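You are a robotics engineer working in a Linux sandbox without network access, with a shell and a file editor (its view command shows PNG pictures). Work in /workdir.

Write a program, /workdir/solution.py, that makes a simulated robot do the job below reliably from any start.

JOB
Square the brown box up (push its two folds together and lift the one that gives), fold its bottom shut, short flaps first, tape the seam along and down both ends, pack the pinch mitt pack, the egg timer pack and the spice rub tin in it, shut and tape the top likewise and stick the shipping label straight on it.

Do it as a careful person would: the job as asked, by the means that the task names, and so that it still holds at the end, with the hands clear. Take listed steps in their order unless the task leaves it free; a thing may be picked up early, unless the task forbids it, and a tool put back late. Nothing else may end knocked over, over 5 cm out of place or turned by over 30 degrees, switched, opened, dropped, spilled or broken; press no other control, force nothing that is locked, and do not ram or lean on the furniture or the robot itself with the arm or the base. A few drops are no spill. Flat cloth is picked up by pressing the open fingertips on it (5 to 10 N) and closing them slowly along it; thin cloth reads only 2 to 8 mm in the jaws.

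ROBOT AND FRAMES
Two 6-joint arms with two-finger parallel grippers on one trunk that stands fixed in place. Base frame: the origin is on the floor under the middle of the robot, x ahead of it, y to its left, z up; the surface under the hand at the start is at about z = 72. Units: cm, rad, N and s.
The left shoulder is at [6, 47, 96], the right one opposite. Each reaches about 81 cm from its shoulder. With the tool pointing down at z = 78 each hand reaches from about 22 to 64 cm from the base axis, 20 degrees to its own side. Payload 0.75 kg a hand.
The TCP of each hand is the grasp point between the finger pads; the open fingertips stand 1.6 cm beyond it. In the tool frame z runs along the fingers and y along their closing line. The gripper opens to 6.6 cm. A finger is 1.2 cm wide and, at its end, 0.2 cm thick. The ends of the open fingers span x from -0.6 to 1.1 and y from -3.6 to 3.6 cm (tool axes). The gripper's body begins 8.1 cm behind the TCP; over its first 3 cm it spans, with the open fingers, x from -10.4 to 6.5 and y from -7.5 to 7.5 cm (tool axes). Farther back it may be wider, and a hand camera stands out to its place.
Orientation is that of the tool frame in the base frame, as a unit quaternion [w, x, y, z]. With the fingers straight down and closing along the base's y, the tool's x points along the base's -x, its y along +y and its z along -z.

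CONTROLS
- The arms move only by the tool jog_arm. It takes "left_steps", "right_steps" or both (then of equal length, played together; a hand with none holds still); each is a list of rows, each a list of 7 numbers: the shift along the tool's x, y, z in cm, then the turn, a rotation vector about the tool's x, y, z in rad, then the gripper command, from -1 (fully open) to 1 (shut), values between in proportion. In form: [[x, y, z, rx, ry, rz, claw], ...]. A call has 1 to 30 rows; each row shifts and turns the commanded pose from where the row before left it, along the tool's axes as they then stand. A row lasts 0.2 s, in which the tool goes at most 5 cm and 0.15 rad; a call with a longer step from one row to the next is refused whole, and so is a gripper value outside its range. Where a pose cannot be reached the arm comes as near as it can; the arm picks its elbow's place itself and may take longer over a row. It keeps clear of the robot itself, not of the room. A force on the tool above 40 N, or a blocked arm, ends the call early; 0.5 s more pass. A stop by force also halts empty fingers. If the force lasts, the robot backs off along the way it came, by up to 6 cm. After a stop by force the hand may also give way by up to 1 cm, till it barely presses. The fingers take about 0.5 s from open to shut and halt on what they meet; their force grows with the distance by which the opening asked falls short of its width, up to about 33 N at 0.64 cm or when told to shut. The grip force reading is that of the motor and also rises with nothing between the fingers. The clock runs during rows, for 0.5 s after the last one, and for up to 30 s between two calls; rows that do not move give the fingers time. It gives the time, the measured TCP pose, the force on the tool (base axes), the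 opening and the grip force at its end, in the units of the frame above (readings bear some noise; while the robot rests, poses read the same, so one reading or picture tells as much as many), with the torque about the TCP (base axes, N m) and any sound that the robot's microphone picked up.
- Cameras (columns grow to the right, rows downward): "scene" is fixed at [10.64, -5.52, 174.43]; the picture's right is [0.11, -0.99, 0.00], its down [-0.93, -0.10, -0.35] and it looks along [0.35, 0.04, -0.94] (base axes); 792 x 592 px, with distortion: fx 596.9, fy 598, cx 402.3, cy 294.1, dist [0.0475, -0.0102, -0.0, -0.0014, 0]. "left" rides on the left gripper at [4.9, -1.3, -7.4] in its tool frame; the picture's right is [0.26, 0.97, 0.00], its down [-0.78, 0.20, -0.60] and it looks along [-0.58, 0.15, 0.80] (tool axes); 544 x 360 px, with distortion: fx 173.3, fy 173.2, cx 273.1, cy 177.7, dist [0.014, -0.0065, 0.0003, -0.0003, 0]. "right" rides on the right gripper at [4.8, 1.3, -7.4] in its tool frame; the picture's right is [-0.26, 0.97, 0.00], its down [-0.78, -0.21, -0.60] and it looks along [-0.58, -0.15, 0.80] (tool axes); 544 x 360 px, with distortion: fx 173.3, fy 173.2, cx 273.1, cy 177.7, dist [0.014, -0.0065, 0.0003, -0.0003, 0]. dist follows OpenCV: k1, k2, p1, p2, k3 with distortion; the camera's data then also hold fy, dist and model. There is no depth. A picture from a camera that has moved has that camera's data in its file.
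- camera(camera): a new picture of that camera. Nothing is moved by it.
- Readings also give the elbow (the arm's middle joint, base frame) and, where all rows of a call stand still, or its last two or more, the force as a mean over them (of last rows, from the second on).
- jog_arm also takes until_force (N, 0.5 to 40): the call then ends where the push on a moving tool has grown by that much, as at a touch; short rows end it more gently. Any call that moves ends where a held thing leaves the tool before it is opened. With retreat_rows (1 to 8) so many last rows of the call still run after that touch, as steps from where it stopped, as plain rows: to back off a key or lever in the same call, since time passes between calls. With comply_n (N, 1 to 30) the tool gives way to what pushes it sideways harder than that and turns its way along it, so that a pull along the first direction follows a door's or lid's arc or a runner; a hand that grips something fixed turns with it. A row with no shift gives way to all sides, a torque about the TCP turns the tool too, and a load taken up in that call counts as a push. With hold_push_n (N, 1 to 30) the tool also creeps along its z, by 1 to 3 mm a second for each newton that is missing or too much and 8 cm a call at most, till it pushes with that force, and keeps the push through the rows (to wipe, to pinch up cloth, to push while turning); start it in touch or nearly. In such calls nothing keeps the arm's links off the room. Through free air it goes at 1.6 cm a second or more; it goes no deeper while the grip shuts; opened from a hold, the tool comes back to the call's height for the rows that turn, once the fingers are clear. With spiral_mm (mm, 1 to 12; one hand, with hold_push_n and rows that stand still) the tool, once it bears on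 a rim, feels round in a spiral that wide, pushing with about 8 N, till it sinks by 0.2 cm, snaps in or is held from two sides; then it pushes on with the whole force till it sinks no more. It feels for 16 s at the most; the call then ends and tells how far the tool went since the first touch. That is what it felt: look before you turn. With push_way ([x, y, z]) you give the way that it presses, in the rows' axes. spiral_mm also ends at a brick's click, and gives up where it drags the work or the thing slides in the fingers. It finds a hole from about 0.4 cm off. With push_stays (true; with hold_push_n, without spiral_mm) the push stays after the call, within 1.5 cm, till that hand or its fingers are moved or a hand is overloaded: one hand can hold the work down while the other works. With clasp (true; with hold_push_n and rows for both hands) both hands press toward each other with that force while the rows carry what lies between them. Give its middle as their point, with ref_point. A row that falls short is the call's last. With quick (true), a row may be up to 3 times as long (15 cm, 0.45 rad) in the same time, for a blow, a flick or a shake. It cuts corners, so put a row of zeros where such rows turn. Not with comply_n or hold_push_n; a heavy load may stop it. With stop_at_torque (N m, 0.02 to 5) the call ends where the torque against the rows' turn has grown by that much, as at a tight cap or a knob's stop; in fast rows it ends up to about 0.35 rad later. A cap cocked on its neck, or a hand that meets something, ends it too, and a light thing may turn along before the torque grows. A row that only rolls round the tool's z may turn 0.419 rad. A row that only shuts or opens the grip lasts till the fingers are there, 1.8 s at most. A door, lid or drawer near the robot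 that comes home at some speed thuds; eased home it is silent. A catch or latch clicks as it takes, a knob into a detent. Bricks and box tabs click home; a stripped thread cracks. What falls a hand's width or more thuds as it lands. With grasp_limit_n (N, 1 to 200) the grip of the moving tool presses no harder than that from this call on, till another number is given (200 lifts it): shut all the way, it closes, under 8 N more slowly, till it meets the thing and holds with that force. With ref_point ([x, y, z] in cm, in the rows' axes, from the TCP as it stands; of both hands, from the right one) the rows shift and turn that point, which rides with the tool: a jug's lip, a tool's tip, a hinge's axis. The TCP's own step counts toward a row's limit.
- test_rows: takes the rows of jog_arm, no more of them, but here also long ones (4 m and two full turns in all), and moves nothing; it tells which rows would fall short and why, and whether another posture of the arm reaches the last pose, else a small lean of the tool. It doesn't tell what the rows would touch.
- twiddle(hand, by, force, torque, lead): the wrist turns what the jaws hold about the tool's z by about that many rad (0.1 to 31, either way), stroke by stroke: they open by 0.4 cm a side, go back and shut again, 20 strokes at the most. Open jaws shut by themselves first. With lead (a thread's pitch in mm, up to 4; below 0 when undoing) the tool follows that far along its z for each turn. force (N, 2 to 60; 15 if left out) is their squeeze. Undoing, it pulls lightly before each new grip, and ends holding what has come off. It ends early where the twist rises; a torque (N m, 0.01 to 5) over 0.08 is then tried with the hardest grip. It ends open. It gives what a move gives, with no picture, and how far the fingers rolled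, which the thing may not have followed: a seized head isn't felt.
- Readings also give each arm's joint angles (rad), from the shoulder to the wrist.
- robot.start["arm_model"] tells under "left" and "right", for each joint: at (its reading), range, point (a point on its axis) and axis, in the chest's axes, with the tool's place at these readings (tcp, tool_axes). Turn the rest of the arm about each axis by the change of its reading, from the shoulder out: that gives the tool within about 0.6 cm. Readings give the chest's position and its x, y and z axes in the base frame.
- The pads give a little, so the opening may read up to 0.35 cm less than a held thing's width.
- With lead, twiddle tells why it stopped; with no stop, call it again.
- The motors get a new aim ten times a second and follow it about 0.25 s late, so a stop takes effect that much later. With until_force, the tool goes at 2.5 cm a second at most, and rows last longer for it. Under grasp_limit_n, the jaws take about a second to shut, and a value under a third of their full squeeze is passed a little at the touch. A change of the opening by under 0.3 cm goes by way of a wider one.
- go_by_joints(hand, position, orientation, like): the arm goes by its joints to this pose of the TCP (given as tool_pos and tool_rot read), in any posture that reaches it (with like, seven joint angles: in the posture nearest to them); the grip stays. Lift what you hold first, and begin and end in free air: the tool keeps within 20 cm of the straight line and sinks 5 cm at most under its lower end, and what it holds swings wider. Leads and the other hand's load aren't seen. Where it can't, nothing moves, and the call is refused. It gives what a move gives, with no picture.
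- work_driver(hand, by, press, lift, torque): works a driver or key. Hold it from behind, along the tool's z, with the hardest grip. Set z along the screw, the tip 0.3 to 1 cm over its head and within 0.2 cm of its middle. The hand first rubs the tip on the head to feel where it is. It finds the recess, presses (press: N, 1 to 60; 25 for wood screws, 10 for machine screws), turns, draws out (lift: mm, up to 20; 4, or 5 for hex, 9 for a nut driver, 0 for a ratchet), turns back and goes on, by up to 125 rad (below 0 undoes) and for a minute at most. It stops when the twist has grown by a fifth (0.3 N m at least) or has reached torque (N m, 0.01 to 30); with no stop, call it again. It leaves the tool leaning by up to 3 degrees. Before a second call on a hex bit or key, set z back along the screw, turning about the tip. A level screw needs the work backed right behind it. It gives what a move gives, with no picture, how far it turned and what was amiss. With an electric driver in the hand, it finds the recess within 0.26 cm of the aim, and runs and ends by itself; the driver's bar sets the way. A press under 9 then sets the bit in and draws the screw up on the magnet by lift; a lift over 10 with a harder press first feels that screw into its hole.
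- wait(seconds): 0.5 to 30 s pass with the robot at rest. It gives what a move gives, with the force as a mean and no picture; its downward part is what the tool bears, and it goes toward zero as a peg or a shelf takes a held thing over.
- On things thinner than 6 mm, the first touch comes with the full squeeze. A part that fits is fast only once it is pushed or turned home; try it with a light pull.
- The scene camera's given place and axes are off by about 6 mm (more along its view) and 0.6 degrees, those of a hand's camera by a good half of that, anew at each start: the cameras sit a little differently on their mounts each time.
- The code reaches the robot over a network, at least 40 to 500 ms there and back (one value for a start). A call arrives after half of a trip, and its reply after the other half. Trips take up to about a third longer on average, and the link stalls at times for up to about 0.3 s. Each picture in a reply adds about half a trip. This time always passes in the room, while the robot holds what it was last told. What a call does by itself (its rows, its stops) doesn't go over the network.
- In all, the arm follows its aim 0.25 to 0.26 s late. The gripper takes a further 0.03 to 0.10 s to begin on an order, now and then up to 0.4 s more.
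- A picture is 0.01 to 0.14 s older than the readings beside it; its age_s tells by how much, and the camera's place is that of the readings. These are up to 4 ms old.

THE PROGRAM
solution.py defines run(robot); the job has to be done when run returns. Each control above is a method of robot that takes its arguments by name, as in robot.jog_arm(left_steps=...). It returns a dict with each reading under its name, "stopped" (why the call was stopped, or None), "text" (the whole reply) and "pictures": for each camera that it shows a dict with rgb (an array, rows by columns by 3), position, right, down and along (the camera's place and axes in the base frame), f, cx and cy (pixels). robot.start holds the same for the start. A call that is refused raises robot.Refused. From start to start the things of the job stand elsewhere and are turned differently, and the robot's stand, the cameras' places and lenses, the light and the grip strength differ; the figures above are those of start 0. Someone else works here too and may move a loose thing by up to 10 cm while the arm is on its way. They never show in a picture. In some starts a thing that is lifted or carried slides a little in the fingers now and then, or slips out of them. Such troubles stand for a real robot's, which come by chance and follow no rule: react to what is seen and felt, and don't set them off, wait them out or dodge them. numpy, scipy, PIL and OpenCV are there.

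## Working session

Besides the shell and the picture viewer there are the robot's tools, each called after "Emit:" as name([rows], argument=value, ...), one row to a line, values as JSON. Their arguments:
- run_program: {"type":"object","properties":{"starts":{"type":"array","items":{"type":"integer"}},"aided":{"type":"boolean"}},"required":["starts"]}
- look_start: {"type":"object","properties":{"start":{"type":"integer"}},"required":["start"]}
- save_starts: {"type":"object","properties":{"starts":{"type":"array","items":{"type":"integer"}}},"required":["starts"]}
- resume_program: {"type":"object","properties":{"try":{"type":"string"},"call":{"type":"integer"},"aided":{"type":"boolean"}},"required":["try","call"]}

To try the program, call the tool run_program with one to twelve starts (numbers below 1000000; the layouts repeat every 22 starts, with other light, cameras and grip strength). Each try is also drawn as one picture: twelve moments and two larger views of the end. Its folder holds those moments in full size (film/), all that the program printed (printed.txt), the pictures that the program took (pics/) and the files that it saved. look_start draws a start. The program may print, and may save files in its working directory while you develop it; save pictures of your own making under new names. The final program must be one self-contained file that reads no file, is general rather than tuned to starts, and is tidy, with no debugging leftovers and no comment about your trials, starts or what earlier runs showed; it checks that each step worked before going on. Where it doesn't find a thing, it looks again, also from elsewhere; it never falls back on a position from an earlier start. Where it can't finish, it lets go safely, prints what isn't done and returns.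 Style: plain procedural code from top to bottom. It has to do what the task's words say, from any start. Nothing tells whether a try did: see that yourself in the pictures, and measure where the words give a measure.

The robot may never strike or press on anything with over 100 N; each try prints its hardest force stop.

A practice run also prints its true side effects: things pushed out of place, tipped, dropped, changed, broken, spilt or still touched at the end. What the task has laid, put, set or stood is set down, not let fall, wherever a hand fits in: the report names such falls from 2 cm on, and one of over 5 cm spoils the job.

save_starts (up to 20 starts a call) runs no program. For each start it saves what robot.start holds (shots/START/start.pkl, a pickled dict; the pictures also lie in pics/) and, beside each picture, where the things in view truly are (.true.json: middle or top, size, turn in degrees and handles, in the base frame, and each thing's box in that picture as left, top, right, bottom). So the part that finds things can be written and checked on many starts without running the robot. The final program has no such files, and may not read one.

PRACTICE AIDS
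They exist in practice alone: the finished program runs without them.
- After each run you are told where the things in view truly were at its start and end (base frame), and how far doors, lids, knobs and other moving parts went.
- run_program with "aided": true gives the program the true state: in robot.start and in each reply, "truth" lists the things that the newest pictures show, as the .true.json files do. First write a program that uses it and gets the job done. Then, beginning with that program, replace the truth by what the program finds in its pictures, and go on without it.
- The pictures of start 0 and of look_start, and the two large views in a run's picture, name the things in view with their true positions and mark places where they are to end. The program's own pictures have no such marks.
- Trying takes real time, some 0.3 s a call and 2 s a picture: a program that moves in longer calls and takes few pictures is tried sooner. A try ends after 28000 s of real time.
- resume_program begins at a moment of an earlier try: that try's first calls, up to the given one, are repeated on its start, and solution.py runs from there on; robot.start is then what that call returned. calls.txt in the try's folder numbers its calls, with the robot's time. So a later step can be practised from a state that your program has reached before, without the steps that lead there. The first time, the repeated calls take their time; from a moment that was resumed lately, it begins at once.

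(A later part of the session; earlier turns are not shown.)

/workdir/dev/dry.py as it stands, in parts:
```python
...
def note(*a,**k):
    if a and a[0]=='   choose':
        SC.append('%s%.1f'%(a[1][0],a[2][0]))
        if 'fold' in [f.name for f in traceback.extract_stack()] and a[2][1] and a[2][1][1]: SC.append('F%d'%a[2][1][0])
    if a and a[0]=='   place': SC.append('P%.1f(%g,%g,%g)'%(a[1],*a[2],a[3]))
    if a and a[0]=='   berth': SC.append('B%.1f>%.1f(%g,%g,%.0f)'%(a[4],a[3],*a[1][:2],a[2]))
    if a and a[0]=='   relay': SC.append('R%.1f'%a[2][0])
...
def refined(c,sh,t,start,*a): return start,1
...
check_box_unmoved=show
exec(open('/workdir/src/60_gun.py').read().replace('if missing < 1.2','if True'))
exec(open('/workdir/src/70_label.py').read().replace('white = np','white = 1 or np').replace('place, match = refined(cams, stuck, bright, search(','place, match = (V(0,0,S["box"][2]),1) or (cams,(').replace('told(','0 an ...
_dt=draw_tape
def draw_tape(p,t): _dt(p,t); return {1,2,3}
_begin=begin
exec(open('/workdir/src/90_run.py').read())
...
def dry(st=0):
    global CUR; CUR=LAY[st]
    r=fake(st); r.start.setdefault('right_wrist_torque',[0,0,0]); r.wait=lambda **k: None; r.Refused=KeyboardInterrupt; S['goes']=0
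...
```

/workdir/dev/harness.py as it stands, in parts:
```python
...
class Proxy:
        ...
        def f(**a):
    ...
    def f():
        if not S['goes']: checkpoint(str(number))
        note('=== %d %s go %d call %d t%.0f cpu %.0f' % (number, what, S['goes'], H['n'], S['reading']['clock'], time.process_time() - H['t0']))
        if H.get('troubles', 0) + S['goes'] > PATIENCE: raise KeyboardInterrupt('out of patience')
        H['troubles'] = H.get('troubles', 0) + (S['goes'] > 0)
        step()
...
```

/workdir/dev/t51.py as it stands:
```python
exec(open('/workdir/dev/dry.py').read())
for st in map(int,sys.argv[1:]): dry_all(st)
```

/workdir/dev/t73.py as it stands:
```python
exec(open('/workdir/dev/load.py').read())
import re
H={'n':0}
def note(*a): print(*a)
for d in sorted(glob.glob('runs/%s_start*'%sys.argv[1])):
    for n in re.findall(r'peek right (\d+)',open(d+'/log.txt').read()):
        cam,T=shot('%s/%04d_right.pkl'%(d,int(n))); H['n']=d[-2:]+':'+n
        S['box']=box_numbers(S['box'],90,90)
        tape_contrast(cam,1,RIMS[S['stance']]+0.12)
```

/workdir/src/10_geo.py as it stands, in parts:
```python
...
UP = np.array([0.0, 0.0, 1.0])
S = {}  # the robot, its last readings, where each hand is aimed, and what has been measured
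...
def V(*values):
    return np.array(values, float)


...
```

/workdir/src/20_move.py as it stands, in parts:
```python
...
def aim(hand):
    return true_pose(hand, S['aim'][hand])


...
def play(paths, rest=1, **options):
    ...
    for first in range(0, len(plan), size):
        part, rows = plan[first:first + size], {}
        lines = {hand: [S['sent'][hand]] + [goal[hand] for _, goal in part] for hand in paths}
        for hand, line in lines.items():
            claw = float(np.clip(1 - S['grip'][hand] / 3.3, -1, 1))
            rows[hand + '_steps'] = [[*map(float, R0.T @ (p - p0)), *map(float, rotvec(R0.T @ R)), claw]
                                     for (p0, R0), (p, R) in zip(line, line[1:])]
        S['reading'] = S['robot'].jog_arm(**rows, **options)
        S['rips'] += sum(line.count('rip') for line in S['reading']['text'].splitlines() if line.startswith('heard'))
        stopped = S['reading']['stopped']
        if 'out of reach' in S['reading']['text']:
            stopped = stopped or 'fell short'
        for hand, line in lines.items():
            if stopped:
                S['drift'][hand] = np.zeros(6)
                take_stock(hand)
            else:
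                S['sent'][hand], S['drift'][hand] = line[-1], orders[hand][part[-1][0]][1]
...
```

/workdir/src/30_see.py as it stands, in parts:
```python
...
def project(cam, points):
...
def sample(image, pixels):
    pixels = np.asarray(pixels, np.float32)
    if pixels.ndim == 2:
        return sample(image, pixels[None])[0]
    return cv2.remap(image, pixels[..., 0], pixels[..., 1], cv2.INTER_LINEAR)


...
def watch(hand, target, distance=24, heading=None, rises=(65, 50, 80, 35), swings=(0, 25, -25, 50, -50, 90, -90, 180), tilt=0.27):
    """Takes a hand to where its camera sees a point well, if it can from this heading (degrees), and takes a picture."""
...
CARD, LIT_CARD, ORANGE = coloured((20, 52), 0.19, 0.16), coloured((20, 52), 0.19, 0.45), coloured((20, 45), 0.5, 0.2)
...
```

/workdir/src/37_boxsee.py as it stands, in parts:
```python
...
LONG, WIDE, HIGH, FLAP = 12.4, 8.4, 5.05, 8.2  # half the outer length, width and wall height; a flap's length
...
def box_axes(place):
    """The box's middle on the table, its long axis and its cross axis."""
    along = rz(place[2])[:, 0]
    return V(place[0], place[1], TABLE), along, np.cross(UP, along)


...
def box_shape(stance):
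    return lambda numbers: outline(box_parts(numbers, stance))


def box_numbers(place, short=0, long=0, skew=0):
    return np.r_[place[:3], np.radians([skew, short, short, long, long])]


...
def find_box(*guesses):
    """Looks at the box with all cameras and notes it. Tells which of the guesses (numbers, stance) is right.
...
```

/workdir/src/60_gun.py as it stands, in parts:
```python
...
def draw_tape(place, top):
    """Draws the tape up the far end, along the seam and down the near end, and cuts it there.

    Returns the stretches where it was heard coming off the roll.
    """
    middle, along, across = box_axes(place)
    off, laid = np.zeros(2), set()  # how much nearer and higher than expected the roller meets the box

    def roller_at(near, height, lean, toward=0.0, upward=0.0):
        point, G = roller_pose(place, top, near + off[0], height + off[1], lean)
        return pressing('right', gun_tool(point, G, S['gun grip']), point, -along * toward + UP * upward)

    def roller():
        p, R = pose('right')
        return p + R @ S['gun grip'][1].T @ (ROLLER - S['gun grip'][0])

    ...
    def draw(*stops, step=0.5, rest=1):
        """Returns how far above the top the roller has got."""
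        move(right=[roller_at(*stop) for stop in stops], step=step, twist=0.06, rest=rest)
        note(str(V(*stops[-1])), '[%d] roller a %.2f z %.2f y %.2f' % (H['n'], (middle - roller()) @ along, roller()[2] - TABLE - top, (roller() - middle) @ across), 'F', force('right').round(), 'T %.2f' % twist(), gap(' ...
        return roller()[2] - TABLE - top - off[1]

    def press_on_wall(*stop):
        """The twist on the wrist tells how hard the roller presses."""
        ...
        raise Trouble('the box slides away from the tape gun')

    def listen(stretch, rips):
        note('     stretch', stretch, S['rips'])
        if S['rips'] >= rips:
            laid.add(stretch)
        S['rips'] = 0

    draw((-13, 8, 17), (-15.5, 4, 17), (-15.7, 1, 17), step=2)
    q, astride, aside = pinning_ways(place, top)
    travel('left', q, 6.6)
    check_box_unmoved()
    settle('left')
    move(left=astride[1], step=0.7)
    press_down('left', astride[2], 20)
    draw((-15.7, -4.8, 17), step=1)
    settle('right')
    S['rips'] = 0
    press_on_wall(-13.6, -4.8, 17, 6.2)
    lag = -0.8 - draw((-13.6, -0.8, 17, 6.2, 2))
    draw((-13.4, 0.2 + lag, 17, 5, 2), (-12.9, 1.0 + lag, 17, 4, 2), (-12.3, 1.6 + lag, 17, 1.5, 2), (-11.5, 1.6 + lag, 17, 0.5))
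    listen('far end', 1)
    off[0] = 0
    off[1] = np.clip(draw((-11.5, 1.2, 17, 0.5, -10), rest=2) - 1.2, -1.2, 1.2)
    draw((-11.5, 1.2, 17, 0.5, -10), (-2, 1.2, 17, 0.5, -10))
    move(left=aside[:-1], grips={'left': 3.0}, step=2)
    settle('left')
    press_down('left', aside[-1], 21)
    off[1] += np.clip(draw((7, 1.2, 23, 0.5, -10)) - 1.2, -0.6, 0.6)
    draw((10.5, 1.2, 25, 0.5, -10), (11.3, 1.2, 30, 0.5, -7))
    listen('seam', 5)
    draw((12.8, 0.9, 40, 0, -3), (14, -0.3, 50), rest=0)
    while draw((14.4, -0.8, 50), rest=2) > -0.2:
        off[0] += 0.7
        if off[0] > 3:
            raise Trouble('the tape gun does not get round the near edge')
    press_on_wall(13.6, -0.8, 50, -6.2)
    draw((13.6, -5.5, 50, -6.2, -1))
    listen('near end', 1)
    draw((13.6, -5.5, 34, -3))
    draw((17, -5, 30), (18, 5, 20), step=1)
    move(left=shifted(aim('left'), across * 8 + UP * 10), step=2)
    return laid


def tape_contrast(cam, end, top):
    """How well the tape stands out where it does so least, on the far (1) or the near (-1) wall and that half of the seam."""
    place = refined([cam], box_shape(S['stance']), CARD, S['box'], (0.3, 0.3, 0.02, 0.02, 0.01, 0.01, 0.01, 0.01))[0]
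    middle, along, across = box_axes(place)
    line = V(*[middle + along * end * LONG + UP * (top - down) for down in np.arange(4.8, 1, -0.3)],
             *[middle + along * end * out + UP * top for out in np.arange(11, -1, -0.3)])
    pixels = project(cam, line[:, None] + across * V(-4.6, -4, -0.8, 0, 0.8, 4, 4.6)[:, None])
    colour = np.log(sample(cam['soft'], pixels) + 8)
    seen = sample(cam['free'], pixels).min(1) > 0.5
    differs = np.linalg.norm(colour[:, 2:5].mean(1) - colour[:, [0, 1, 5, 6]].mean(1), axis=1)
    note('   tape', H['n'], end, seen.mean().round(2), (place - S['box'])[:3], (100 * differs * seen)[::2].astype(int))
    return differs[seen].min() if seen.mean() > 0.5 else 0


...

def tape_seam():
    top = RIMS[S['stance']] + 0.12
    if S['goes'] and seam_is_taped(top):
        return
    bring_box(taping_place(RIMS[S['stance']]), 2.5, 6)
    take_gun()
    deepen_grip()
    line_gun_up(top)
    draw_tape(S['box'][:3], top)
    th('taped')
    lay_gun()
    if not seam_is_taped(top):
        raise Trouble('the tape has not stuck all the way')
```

```bash
cd /workdir && python3 - <<'E'
p='src/60_gun.py'; s=open(p).read()
old=s[s.index("def tape_contrast("):s.index("def tape_seam(")]
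new='''def tape_contrast(cam, top):
    """How well the tape stands out from the card beside it, at points up the far wall, along the seam and down the near wall."""
    place = refined([cam], box_shape(S['stance']), CARD, S['box'], (0.3, 0.3, 0.02, 0.02, 0.01, 0.01, 0.01, 0.01))[0]
    middle, along, across = box_axes(place)
    stretches = [(along * end * LONG - UP * down, along * end) for end in (1, -1) for down in np.arange(1.2, 4.9, 0.3)]
    line, normals = np.swapaxes(stretches + [(along * out, UP) for out in range(-11, 12)], 0, 1)
    line = line + middle + UP * top
    pixels = project(cam, line[:, None] + across * V(-1.1, -0.7, 0.7, 1.1, -4.4, -3.8, 3.8, 4.4)[:, None])
    colour = np.log(sample(cam['soft'], pixels) + 8)
    seen = (sample(cam['free'], pixels).min(1) > 0.5) & (((cam['position'] - line) * normals).sum(1) > 3)
    differs = np.linalg.norm(colour[:, :4].mean(1) - colour[:, 4:].mean(1), axis=1) * seen
    note('   tape', H['n'], (place - S['box'])[:3], *[' '.join('%d' % (100 * x) for x in part[::2]) + ' |' for part in np.split(differs, (13, 26))])
    return differs


def seam_is_taped(top):
    """Tells whether the flaps stay shut and the tape shows all the way, looking from beyond both ends of the box."""
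    if find_box(*[(box_numbers(S['box'], 90, long), S['stance']) for long in (90, 50)]):
        return False
    middle, along, _ = box_axes(S['box'])
    shows = 0
    for (distance, swings), end in itertools.product(((10.5, (25, 35, 45, 55)), (13, (50, 60, 40))), (1, -1)):
        target, heading = middle + along * end * LONG + UP * (top - 3), np.degrees(S['box'][2]) + 90 - 90 * end
        cam = watch('right', target, distance, heading, (50, 42, 58), -end * V(*swings), 0.7)
        shows = np.maximum(shows, tape_contrast(cam, top))
        if shows.min() > 0.14:
            return True
    return False


'''
s=s.replace(old,new)
# draw_tape: no listening; other stops
s=s.replace('''    """Draws the tape up the far end, along the seam and down the near end, and cuts it there.

    Returns the stretches where it was heard coming off the roll.
    """
    middle, along, across = box_axes(place)
    off, laid = np.zeros(2), set()  # how much nearer and higher than expected the roller meets the box
''','''    """Draws the tape up the far end, along the seam and down the near end, and cuts it there."""
    middle, along, across = box_axes(place)
    off = np.zeros(2)  # how much nearer and higher than expected the roller meets the box
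    start = -4.1 if S['stance'] == 'upright' else -4.8  # on the upright box, just above the end of the bottom's tape
''')
old=s[s.index("    def listen("):s.index("    draw((-13, 8, 17)")]
s=s.replace(old,'')
s=s.replace("draw((-15.7, -4.8, 17), step=1)","draw((-15.7, start, 17), step=1)").replace("    S['rips'] = 0\n    press_on_wall(-13.6, -4.8,","    press_on_wall(-13.6, start,")
s=s.replace("    listen('far end', 1)\n","    note('     stretch far end')\n").replace("    listen('seam', 5)\n","    note('     stretch seam')\n").replace("    listen('near end', 1)\n","    note('     stretch near end')\n")
s=s.replace("""    while draw((14.4, -0.8, 50), rest=2) > -0.2:""","""    while draw((14.4, -1.5, 50), rest=2) > -0.7:""").replace("press_on_wall(13.6, -0.8, 50, -6.2)","press_on_wall(13.6, -1.5, 50, -6.2)")
s=s.replace("step=2)\n    return laid\n","step=2)\n")
open(p,'w').write(s)
p='src/20_move.py'; s=open(p).read()
s=s.replace(" rips=0,","")
s=s.replace("""        S['rips'] += sum(line.count('rip') for line in S['reading']['text'].splitlines() if line.startswith('heard'))
""","")
open(p,'w').write(s)
p='dev/dry.py'; s=open(p).read()
s=s.replace("_dt=draw_tape\ndef draw_tape(p,t): _dt(p,t); return {1,2,3}\n","""TC=[0]
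def tape_contrast(cam,top):
    TC[0]+=1; p,R=aim('right'); SC.append('V(%.0f,%.0f,%.0f x%.0f z%.0f)'%(*p,np.degrees(np.arctan2(R[1,0],R[0,0])),np.degrees(np.arccos(-R[2,2])))) if len(sys.argv)<4 else 0
    return V(1.0*(TC[0]%4==0))
""")
s=s.replace("""
        if 'fold' in [f.name for f in traceback.extract_stack()] and a[2][1] and a[2][1][1]: SC.append('F%d'%a[2][1][0])""","")
open(p,'w').write(s)
E
python3 dev/t51.py 0 20; cat dev/R; sed -i 's/tape_contrast(cam,1,/tape_contrast(cam,/' dev/t73.py; python3 dev/t73.py 085 | tail -8
```

```text
0 3s 2:B-0.0>0.8(40,-10,-90) | 3:P1.0(38,-11,-88) | 5:P1.0(39.5,-14,3) | 6:P1.0(39.5,-14,3) r0.9 r0.9 l1.0 r0.9 V(55,-18,96 x-52 z8) V(21,-18,95 x28 z80) !! a place is out of the right hand's reach @ [('tape_seam', 314), ('seam_is_taped', 296), ('watch', 103)]
20 15s 2:B-0.8>0.6(34,-21,-90) l0.3 B-3.1>0.7(34,-21,-90) l0.5 | 3:P0.7(35,-20,-82) | 5:P1.0(39.5,-17,3) | 6:P1.0(39.5,-17,3) r0.5 V(56,-20,96 x-42 z8) V(21,-21,95 x28 z80) | 7:P1.0(40,-17,0) | 8:P0.7(37,-20,6) l0.4 | 9:P1.2(38,-32,0) | 10:R0.5 R0.2 | 11:R0.3 R0.3 | 13:P0.6(35,-20,-82) | 14:P0.8(40.5,-17,3) | 15:P0.8(40.5,-17,3) r0.5 V(58,-18,89 x-22 z8) V(22,-21,88 x-152 z0) V(59,-22,90 x-47 z0) V(23,-24,90 x-127 z0)
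#!/bin/bash
# R run : one-line summary per start + troubles
for d in /workdir/runs/$1_start*; do echo "$(basename $d): $(grep -h '^END' $d/log.txt) | $(tail -1 $d/printed.txt | cut -c1-60) | rips $(grep -h stretch $d/log.txt | awk '{printf "%s ",$NF}') | $(grep -h 'saw .* label' $d/log.txt | tail -1 | sed -E 's/.*\] \[/[/; s/ +/ /g')"
awk '/^=== /{s=$2} /^TROUBLE/{print "     step",s,$0}' $d/log.txt | sed -E "s/, [0-9]+\)/)/g; s/[(')]//g" | cut -c1-${2:-200}; done
   tape 59:660 [0.05 0.05 0.  ] 38 35 33 32 30 29 28 | 0 0 0 0 0 0 0 | 0 46 50 52 51 51 47 45 26 12 12 24 |
   tape 63:261 [-0.03 -0.29  0.01] 56 53 49 46 44 44 47 | 0 0 0 0 0 0 0 | 0 0 49 47 45 42 37 21 14 16 33 60 |
   tape 63:616 [ 0.01 -0.06  0.  ] 38 36 33 32 30 28 27 | 0 0 0 0 0 0 0 | 0 49 52 54 52 49 48 43 27 9 14 18 |
   tape 64:362 [ 0.04 -0.01  0.01] 49 45 41 38 36 37 40 | 0 0 0 0 0 0 0 | 0 41 45 48 49 50 56 49 39 29 37 55 |
   tape 64:684 [-0.04 -0.14  0.01] 27 25 22 20 19 19 18 | 0 0 0 0 0 0 0 | 38 43 50 49 51 51 50 50 38 25 22 45 |
   tape 65:339 [-0.2   0.32  0.02] 53 51 48 46 45 46 49 | 0 0 0 0 0 0 0 | 0 4 37 47 45 42 42 32 16 14 22 19 |
   tape 65:695 [ 0.04 -0.09  0.01] 15 10 9 8 7 11 24 | 0 0 0 0 0 0 0 | 0 10 9 34 33 21 10 41 26 36 8 54 |
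   tape 65:794 [-0.27 -0.46 -0.02] 40 37 36 34 31 29 28 | 0 0 0 0 0 0 0 | 0 19 38 52 51 51 47 43 30 12 15 15 |
```

```bash
cd /workdir && cat src/50_square.py; dev/L 085 45 2 2 170 | grep -v "choose\|unmoved" | head -50
```

```text
# ---------------------------------------------------------------- squaring the box up
# The flat box's place is the middle of its lower long wall, and the heading from its left fold to its right one.

TIP_CORNERS = V(*[(x, y, 1.6) for x in (-0.35, 0.85) for y in (-0.2, 0.2)])


def from_shoulder(hand, point, lean, swing, roll):
    """Tool axes that lean from the hand's shoulder toward a point, or by a swing to one side of it."""
    toward = rz(np.radians(swing)) @ unit((point - shoulder(hand)) * V(1, 1, 0))
    return frame(leaning(toward, lean), np.cross(UP, toward)) @ rz(np.radians(roll))


def drag_flat(place, goal):
    """Presses on the flat box with both hands and drags it to another place."""
    def way(hand, style):
        side, spots = style[0], []
        for k in range(7):
            middle, along, across = box_axes(place + (goal - place) * k / 6)
            spots.append(middle + along * (4.5 + 14.5 * SIDE[hand]) + across * side + UP * (1.35 + 0.2 * SIDE[hand]))
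        R = from_shoulder(hand, spots[3], *style[1:])
        return [at_tip(spot, R) for spot in [spots[0] + UP * 5] + spots + [spots[-1] + UP * 5]]

    ways = {}
    for hand in HANDS:
        styles = [(side, lean, swing, roll) for swing in (0, -25, 25) for side in (0, 4, -4, 9, -9)
                  for lean in (25, 35, 45, 12, 55) for roll in (0, 60, -60)]
        style, q = choose(hand, lambda style: way(hand, style), styles, ['table', 'box'], 0)
        ways[hand] = way(hand, style)
        travel(hand, q, 0)
    check_unmoved('flat box', flat_shape, CARD, place)
    move(**both(lambda hand: shifted(ways[hand][1], UP * 0.8)), step=1.5)
    settle(*HANDS)
    pull = {hand: unit(way[-2][0] - way[1][0]) for hand, way in ways.items()}

    def pressed(hand, tool, drag):
        return pressing(hand, tool, tool[0] + tool[1][:, 2] * 1.6, pull[hand] * drag - UP * 6)

    move(**both(lambda hand: pressed(hand, ways[hand][1], 0)), step=0.5)
    move(**both(lambda hand: [pressed(hand, tool, 3) for tool in ways[hand][1:-1]]), step=0.8, rest=2)
    show('dragged')
    move(**both(lambda hand: [ways[hand][-2], ways[hand][-1]]), step=1)


def ridge(angle):
    """Where the right fold is, along the box and above the table, when the end walls stand at this angle."""
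    return 12 + 16 * cosd(angle), 0.4 + 16 * sind(angle)


def hook(place, style, x, z):
    """The right hand, 5 cm open, with its outer fingertip at a point and the other one above the box."""
    lean, side, offset = style
    middle, along, across = box_axes(place)
    return at_tip(middle + along * x + across * offset + UP * z, frame(leaning(-along, lean), along * side), 2.5 * side)


def anchor(place, style, x, z):
    """The shut left hand with its foremost corner so far along the box and its lowest one so high."""
    lean, azimuth, roll, offset = style
    middle, along, across = box_axes(place)
    toward = rz(place[2] + np.radians(azimuth))[:, 0]
    R = frame(leaning(toward, lean), np.cross(UP, toward)) @ rz(np.radians(roll))
    corners = TIP_CORNERS @ R.T
    foremost = corners[(corners @ along).argmax()]
    return middle + along * x + across * offset + UP * z - V(*foremost[:2], corners[:, 2].min()), R


def anchor_style(place):
    """The best way to set the left hand against its fold, and how steeply the wall may rise beside it."""
    middle, along, _ = box_axes(place)
    blocks, best, body = room(['table', 'box']), (-np.inf, None, 0), hand_points('left', 0)
    for style in itertools.product((22, 30, 38, 44), (0, 20, -20, 40, -40), range(0, 360, 30), (0, 3, -3)):
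        p, R = anchor(place, style, -12.9, 0)
        corners, points = (np.split(np.vstack([TIP_CORNERS, body[body[:, 2] < 0]]) @ R.T + p - middle, [4]))
        inward, up = points @ along + 12.9, points[:, 2]
        steepest = np.degrees(np.arctan2(up, inward))[np.hypot(inward, up) < 17.5].min()
        merit = min(steepest - 95, 0) - 0.04 * abs(style[1]) - 0.6 * abs(style[3])
        if corners[(corners @ along).argmax(), 2] < 0.5 and up.min() > 1 and merit > best[0]:
            score = ease('left', from_above((p, R), 6) + [(p - along * 2 + UP * 8, R)], blocks, 0)[0]
            if score > 0.15:
                best = max(best, (merit - 15 * max(0, 0.7 - score), style, steepest), key=lambda entry: entry[0])
    note('   anchor', best)
    if best[1] is None:
        raise Trouble('the left hand cannot get at the fold of the box')
    return best[1:]


def flat_points(place, angles=(2,)):
    """Points round the box as it lies on its side with its end walls at these angles."""
    points = []
    for angle in angles:
        x, z = ridge(angle)
        corners = V((-12.3, 0.4), (12, 0.4), (x, z), (x - 24, z), (-12.3, 0.4))
        points += [(u, v, w) for a, b in zip(corners, corners[1:]) for u, w in np.linspace(a, b, 10, endpoint=False)
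                   for v in np.linspace(-13.2, 13.2, 7)]
    return V(*points) @ rz(place[2]).T + V(place[0], place[1], TABLE)


def flat_berth(place, gain):
    """The nearest place where the flat box has room to open and both hands have room at its folds, if it gains so much."""
    around, things = room(['table', 'box']), [one for name in SIZES for one in S['room'][name]]
    least = min(0.5, clearance(flat_points(place), around))

    def merit(goal):
        middle, along, across = box_axes(goal)
        left = middle - along * 12 + UP * 0.5
        margins = [(66 - np.linalg.norm((left - shoulder('left'))[:2])) / 4, (22 - abs(np.degrees(goal[2]) + 87)) / 10,
                   clearance(left[None], S['room']['tray']) / 3, clearance(left[None], things) / 8,
                   (clearance((middle + along * 28 - across * 2 + UP)[None], S['room']['gun']) - 2) / 3]
        if min(margins) > 0:
            margins.append(clearance(flat_points(goal, (2, 60, 100, 135)), around) / 1.5)
        return min(1, *margins) - 0.008 * np.linalg.norm((goal - place) * V(1, 1, 20))

    goals = [V(x, y, np.radians(heading)) for x in range(34, 45, 2) for y in range(-26, -3) for heading in (-96, -90, -84, -78)]
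    for goal in sorted(goals, key=merit, reverse=True):
        if merit(goal) < merit(place) + gain:
            return place
        passes = min(clearance(flat_points(place + (goal - place) * k / 5), around) for k in range(1, 5))
        if passes > least - 0.4 and np.linalg.norm((goal - place) * V(1, 1, 20)) > 1.8:
            note('   berth', goal, np.degrees(goal[2]), merit(goal), merit(place))
            return goal
    return place


def square_up(place, angle, push):
    """Pushes the two folds together, lifts the right one, and bends the walls past upright so that they stay up.

    The end walls stand at an angle to begin with; push is the force that opens a flat box.
    """
    along = box_axes(place)[1]
    stance, steepest = anchor_style(place)

    def lifting_way(style):
        return from_above(hook(place, style, 28.8, 0), 7) + [hook(place, style, *ridge(a)) for a in range(10, 136, 25)]

    styles = [(lean, side, offset) for offset in (0, -3, 3) for lean in (13, 9) for side in (-1, 1)]
    style, q = choose('right', lifting_way, styles, ['table', 'box'], 5)
    edge, height = ridge(angle) if angle else (28, 0)

    def folds(out, left, right):
        return dict(left=anchor(place, stance, -12 - out, left), right=hook(place, style, edge + out, height + right))

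    travel('right', joints_for('right', folds(0.9, 0, 7)['right'], q), 5)
    travel('left', ease('left', from_above(folds(0.9, 0, 0)['left'], 6), room(['table', 'box']), 0)[1], 0)
    if not angle:
        check_unmoved('flat box', flat_shape, CARD, place)
    move(**folds(0.9, 1.5, 1.8), step=1.5)
    settle(*HANDS)
    depth = V(-0.3, -0.15)
    for _ in range(2):
        move(**folds(0.9, *depth), step=0.4, rest=2)
        floor = V(*[pose(hand)[0][2] - tool[0][2] for hand, tool in folds(0.9, 0, 0).items()])
        depth = np.minimum(depth, floor - 0.4)
        note('   floor', floor, force('right').round())
    if max(floor) > 0.9 and not angle:
        raise Trouble('a hand has come down on the box')
    low = 0 if angle else floor[1]
    under = -0.4 if angle else 0.9
    move(**folds(0.9, floor[0] + 0.12, low + under), step=0.4, rest=2)
    settle(*HANDS, within=0.1)
    move(**folds(-0.2, floor[0] + 0.12, low + under), step=0.3)
    if angle < 60:
        move(right=[hook(place, style, edge - 2, height + low + under)] + [hook(place, style, 25.2, 5)] * (not angle), step=0.4)
        inward = (aim('right')[1].T @ -along).tolist()
        move(right=aim('right'), rest=10, hold_push_n=9 if angle else push, push_way=inward)
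        move(right=shifted(aim('right'), UP * (14 - max(height, 5))), step=0.35, rest=2, hold_push_n=9 if angle else push, push_way=inward)
        th('rise')
        move(right=aim('right'), rest=15, hold_push_n=7, push_way=inward)
        take_stock('right', -along * 8)
        span = np.linalg.norm(tip('right', 2.5 * style[1]) - tip('left'))
        note('   span', span)
        if not 29 < span < 38:
            relax('right')
            move(right=[hook(place, style, 12 + 15 * cosd(a), 16 * sind(a)) for a in (35, 20, 8) if a > angle] or aim('right'), step=0.6)
            raise Trouble('the box did not open')
    shift = (pose('left')[0] - folds(0, 0, 0)['left'][0]) @ along

    def bend(angles, newtons):
        """Follows the right fold while pressing on it, which keeps the box from sliding."""
        nonlocal low
        for x, z in map(ridge, angles):
            for _ in range(3):
                tool = hook(place, style, x + shift, z + low)
                if not move(right=pressing('right', tool, tool[0], -UP * newtons), step=0.5, until_force=30):
                    break
                low += 0.3
            note('     bend', round(low, 2), pose('right')[0] - tool[0], force('right').round())
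            bear_up('right', gain=0.6, reach=2.6)

    upright = steepest - 5
    bend(np.linspace(max(angle, 68), upright, 4), 3)
    bend([upright], 8)
    th('upright')
    move(left=[shifted(aim('left'), along * x + UP * z) for x, z in ((-1, 1), (-3, 8))], step=2)
    note_box(box_numbers(place), 'on its side')
    park('left')
    bend(np.arange(upright + 5, 108, 5), 9)
    bend((112, 118, 124, 129), 6)
    th('over')
    S['robot'].wait(seconds=10)
    relax('right')
    move(right=[hook(place, style, ridge(a)[0] + shift, ridge(a)[1] + up) for a, up in ((120, 0.3), (105, 0.8), (90, 2), (84, 7))], step=1)
    take_stock('right')


def open_box():
    """Squares the box up, from flat or from where an earlier go has left it."""
    place = S['box'][:3]
    if S['stance'] == 'on its side':
        find_box(*[(box_numbers(place, skew=skew), 'on its side') for skew in (0, 20, 40, 55, 70, 85)])
        place = S['box'][:3]
    angle = 90 - np.degrees(S['box'][3]) if S['stance'] == 'on its side' else 0
    if angle < 14:
        angle = 0
        for drags_left in (4, 3, 2, 1, 0):
            middle = standing(place)[1] + 8 * rz(place[2])[:, 0]
            seen = find_flat([watch(hand, middle, 25, -105 * SIDE[hand]) for hand in HANDS] + [look('scene')], place, 12, 24)
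            place = look_for('flat box', 'right', find_flat, place, 14, 45, distance=30) if seen is None else seen
            note_flat(place)
            goal = flat_berth(place, 0.55 if S['goes'] else 0.75 - 0.15 * drags_left)
            if goal is place or not drags_left:
                break
            goal = place + (goal - place) / np.ceil(np.linalg.norm(goal - place) / 8)
            drag_flat(place, goal)
            note_flat(goal)
            place = goal
    if angle < 82:
        S['stance'] = 'on its side'
        square_up(place, angle, 15 + 3 * S['goes'])
        find_box(*[(box_numbers(place, skew=skew), 'on its side') for skew in (0, 20, 40, 55, 70, 85)])
    if abs(S['box'][3]) > np.radians(12):
        raise Trouble('the box does not stay square')
=== 2 square the box up go 0 call 45 t88 cpu 10
 saw [51] flat [39.72 -10.42 -76.51] ERR False [452 0.95] 
 anchor (np.float64(-4.357478154350257), (44, 0, 270, -3), np.float64(96.87864843666408))
 floor [0.13 0.1 ] [-7 -2 9]
 floor [0.12 0.09] [-7 -2 13]
# rise [69] t142 lw:2 | ([39.3, -9.3, 76.3], -74.0, 20)
rise [69] l tip [34.16 0.97 72.27] lag [0.71 0.61 -0.11] [0 -0 1] F [-4 14 12] gap 0.0
rise [69] r tip [46.37 -32.15 87.05] lag [1.25 0.44 0.51] [-2 -2 -4] F [5 -16 -0] gap 5.2
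 span 40.36502777271026
TROUBLE 71 Trouble the box did not open [('open_box', 1510), ('square_up', 1456)]
 call 73 ['heard: thud']
=== 2 square the box up go 1 call 79 t170 cpu 13
 saw [85] box [38.02 -8.72 -76.12] [86 -1 -1 -2 0] ERR [-1.48 7.63 -0.56] [0.12 0.14 0.2 0.11 0.84 0.84] lw:2
 saw [92] flat [37.97 -8.92 -75.98] ERR False [455 0.95] 
 berth [40 -9 -1.36] -78.0 0.9827645318151387 0.14266373327808307
dragged [103] l tip [38.06 0.97 73.1 ] lag [-0.77 -0.9 0.65] [-1 -0 -1] F [-11 13 9] gap 0.01
dragged [103] r tip [44.18 -27.35 73.85] lag [0.15 0.81 0.63] [1 -1 1] F [-9 -1 13] gap 0.0
 saw [112] flat [40.23 -8.98 -77.87] ERR False [452 0.95] 
 anchor (np.float64(-5.736638681527266), (44, 40, 270, 0), np.float64(91.85819123602673))
 floor [0.17 0.1 ] [-11 -3 15]
 floor [0.17 0.1 ] [-13 -3 18]
# rise [131] t290 lw:76 | ([41.2, -8.3, 72.3], -77.0, 0)
rise [131] l tip [39.9 4.43 72.33] lag [1.86 1.28 -0.09] [0 0 2] F [-3 13 11] gap 0.01
rise [131] r tip [44.45 -21.86 88.43] lag [-0.65 9.38 1.88] [-0 -3 -1] F [-3 -8 7] gap 5.01
 span 30.730588813281123
 bend 0.1 [0.72 -0.99 -0.45] [10 -2 12]
 bend 0.1 [1 -1.89 -0.73] [-6 -15 21]
 bend 0.1 [0.92 -1.28 -0.36] [-5 -12 25]
 bend 0.1 [0.7 -0.46 -0.11] [-4 -8 25]
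 bend 0.1 [0.64 -0.28 -0.09] [10 1 36]
# upright [138] t304 lw:88 | ([40.8, -8.4, 72.3], -79.0, 0)
upright [138] l tip [39.92 4.4 72.33] lag [1.87 1.25 -0.09] [0 -0 2] F [-1 12 9] gap 0.01
upright [138] r tip [42.93 -18.82 88.94] lag [0.87 -0.04 0.74] [1 -1 -1] F [10 1 36] gap 4.91
 bend 0.1 [0.51 0 -0.1 ] [-4 -7 28]
 bend 0.1 [0.05 0.59 -0.15] [-2 -2 26]
 bend 0.1 [-1.23 0.4 -2.76] [-0 1 6]
 bend 0.1 [-0.81 -0.81 -3.27] [-8 -6 3]
 bend 0.1 [-0.66 -1.03 -3.28] [-9 -9 2]
 bend 0.1 [-0.19 -1.18 -2.76] [-8 -10 8]
 bend 0.1 [0.11 -1.15 -1.92] [-7 -13 17]
 bend 0.1 [0.43 -1.15 -1.11] [-6 -13 25]
# over [153] t330 lw:135 | ([40.0, -10.7, 72.2], -79.0, 0)
over [153] l tip [29.56 34.11 102.69] lag [0.05 0.04 -0.05] [-0 -0 0] F [4 -2 2] gap 0.01
over [153] r tip [40.38 -9.02 84.38] lag [0.6 -0.9 -0.36] [-1 1 -1] F [-6 -13 25] gap 5.01
 saw [161] box [41.03 -13.72 -79.55] [-4 2 0 1 -2] ERR [0.43 -0.57 0.02] [0.8 0.55 0.09 0.1 0.14 0.17] lw:94
```

```bash
cd /workdir && wc src/*
```

```text
   154    691   4472 src/10_geo.py
   252   1359  10529 src/20_move.py
   162   1037   7097 src/25_plan.py
   313   2126  15003 src/30_see.py
   176   1227   8802 src/35_things.py
    77    517   3640 src/37_boxsee.py
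    83    507   3897 src/40_flat.py
    61    431   3215 src/45_survey.py
   233   1627  11905 src/50_square.py
   300   1837  13361 src/55_box.py
   315   1958  14450 src/60_gun.py
   146    836   6658 src/65_pack.py
    97    565   4358 src/70_label.py
    83    359   3115 src/90_run.py
  2452  15077 110502 total
```

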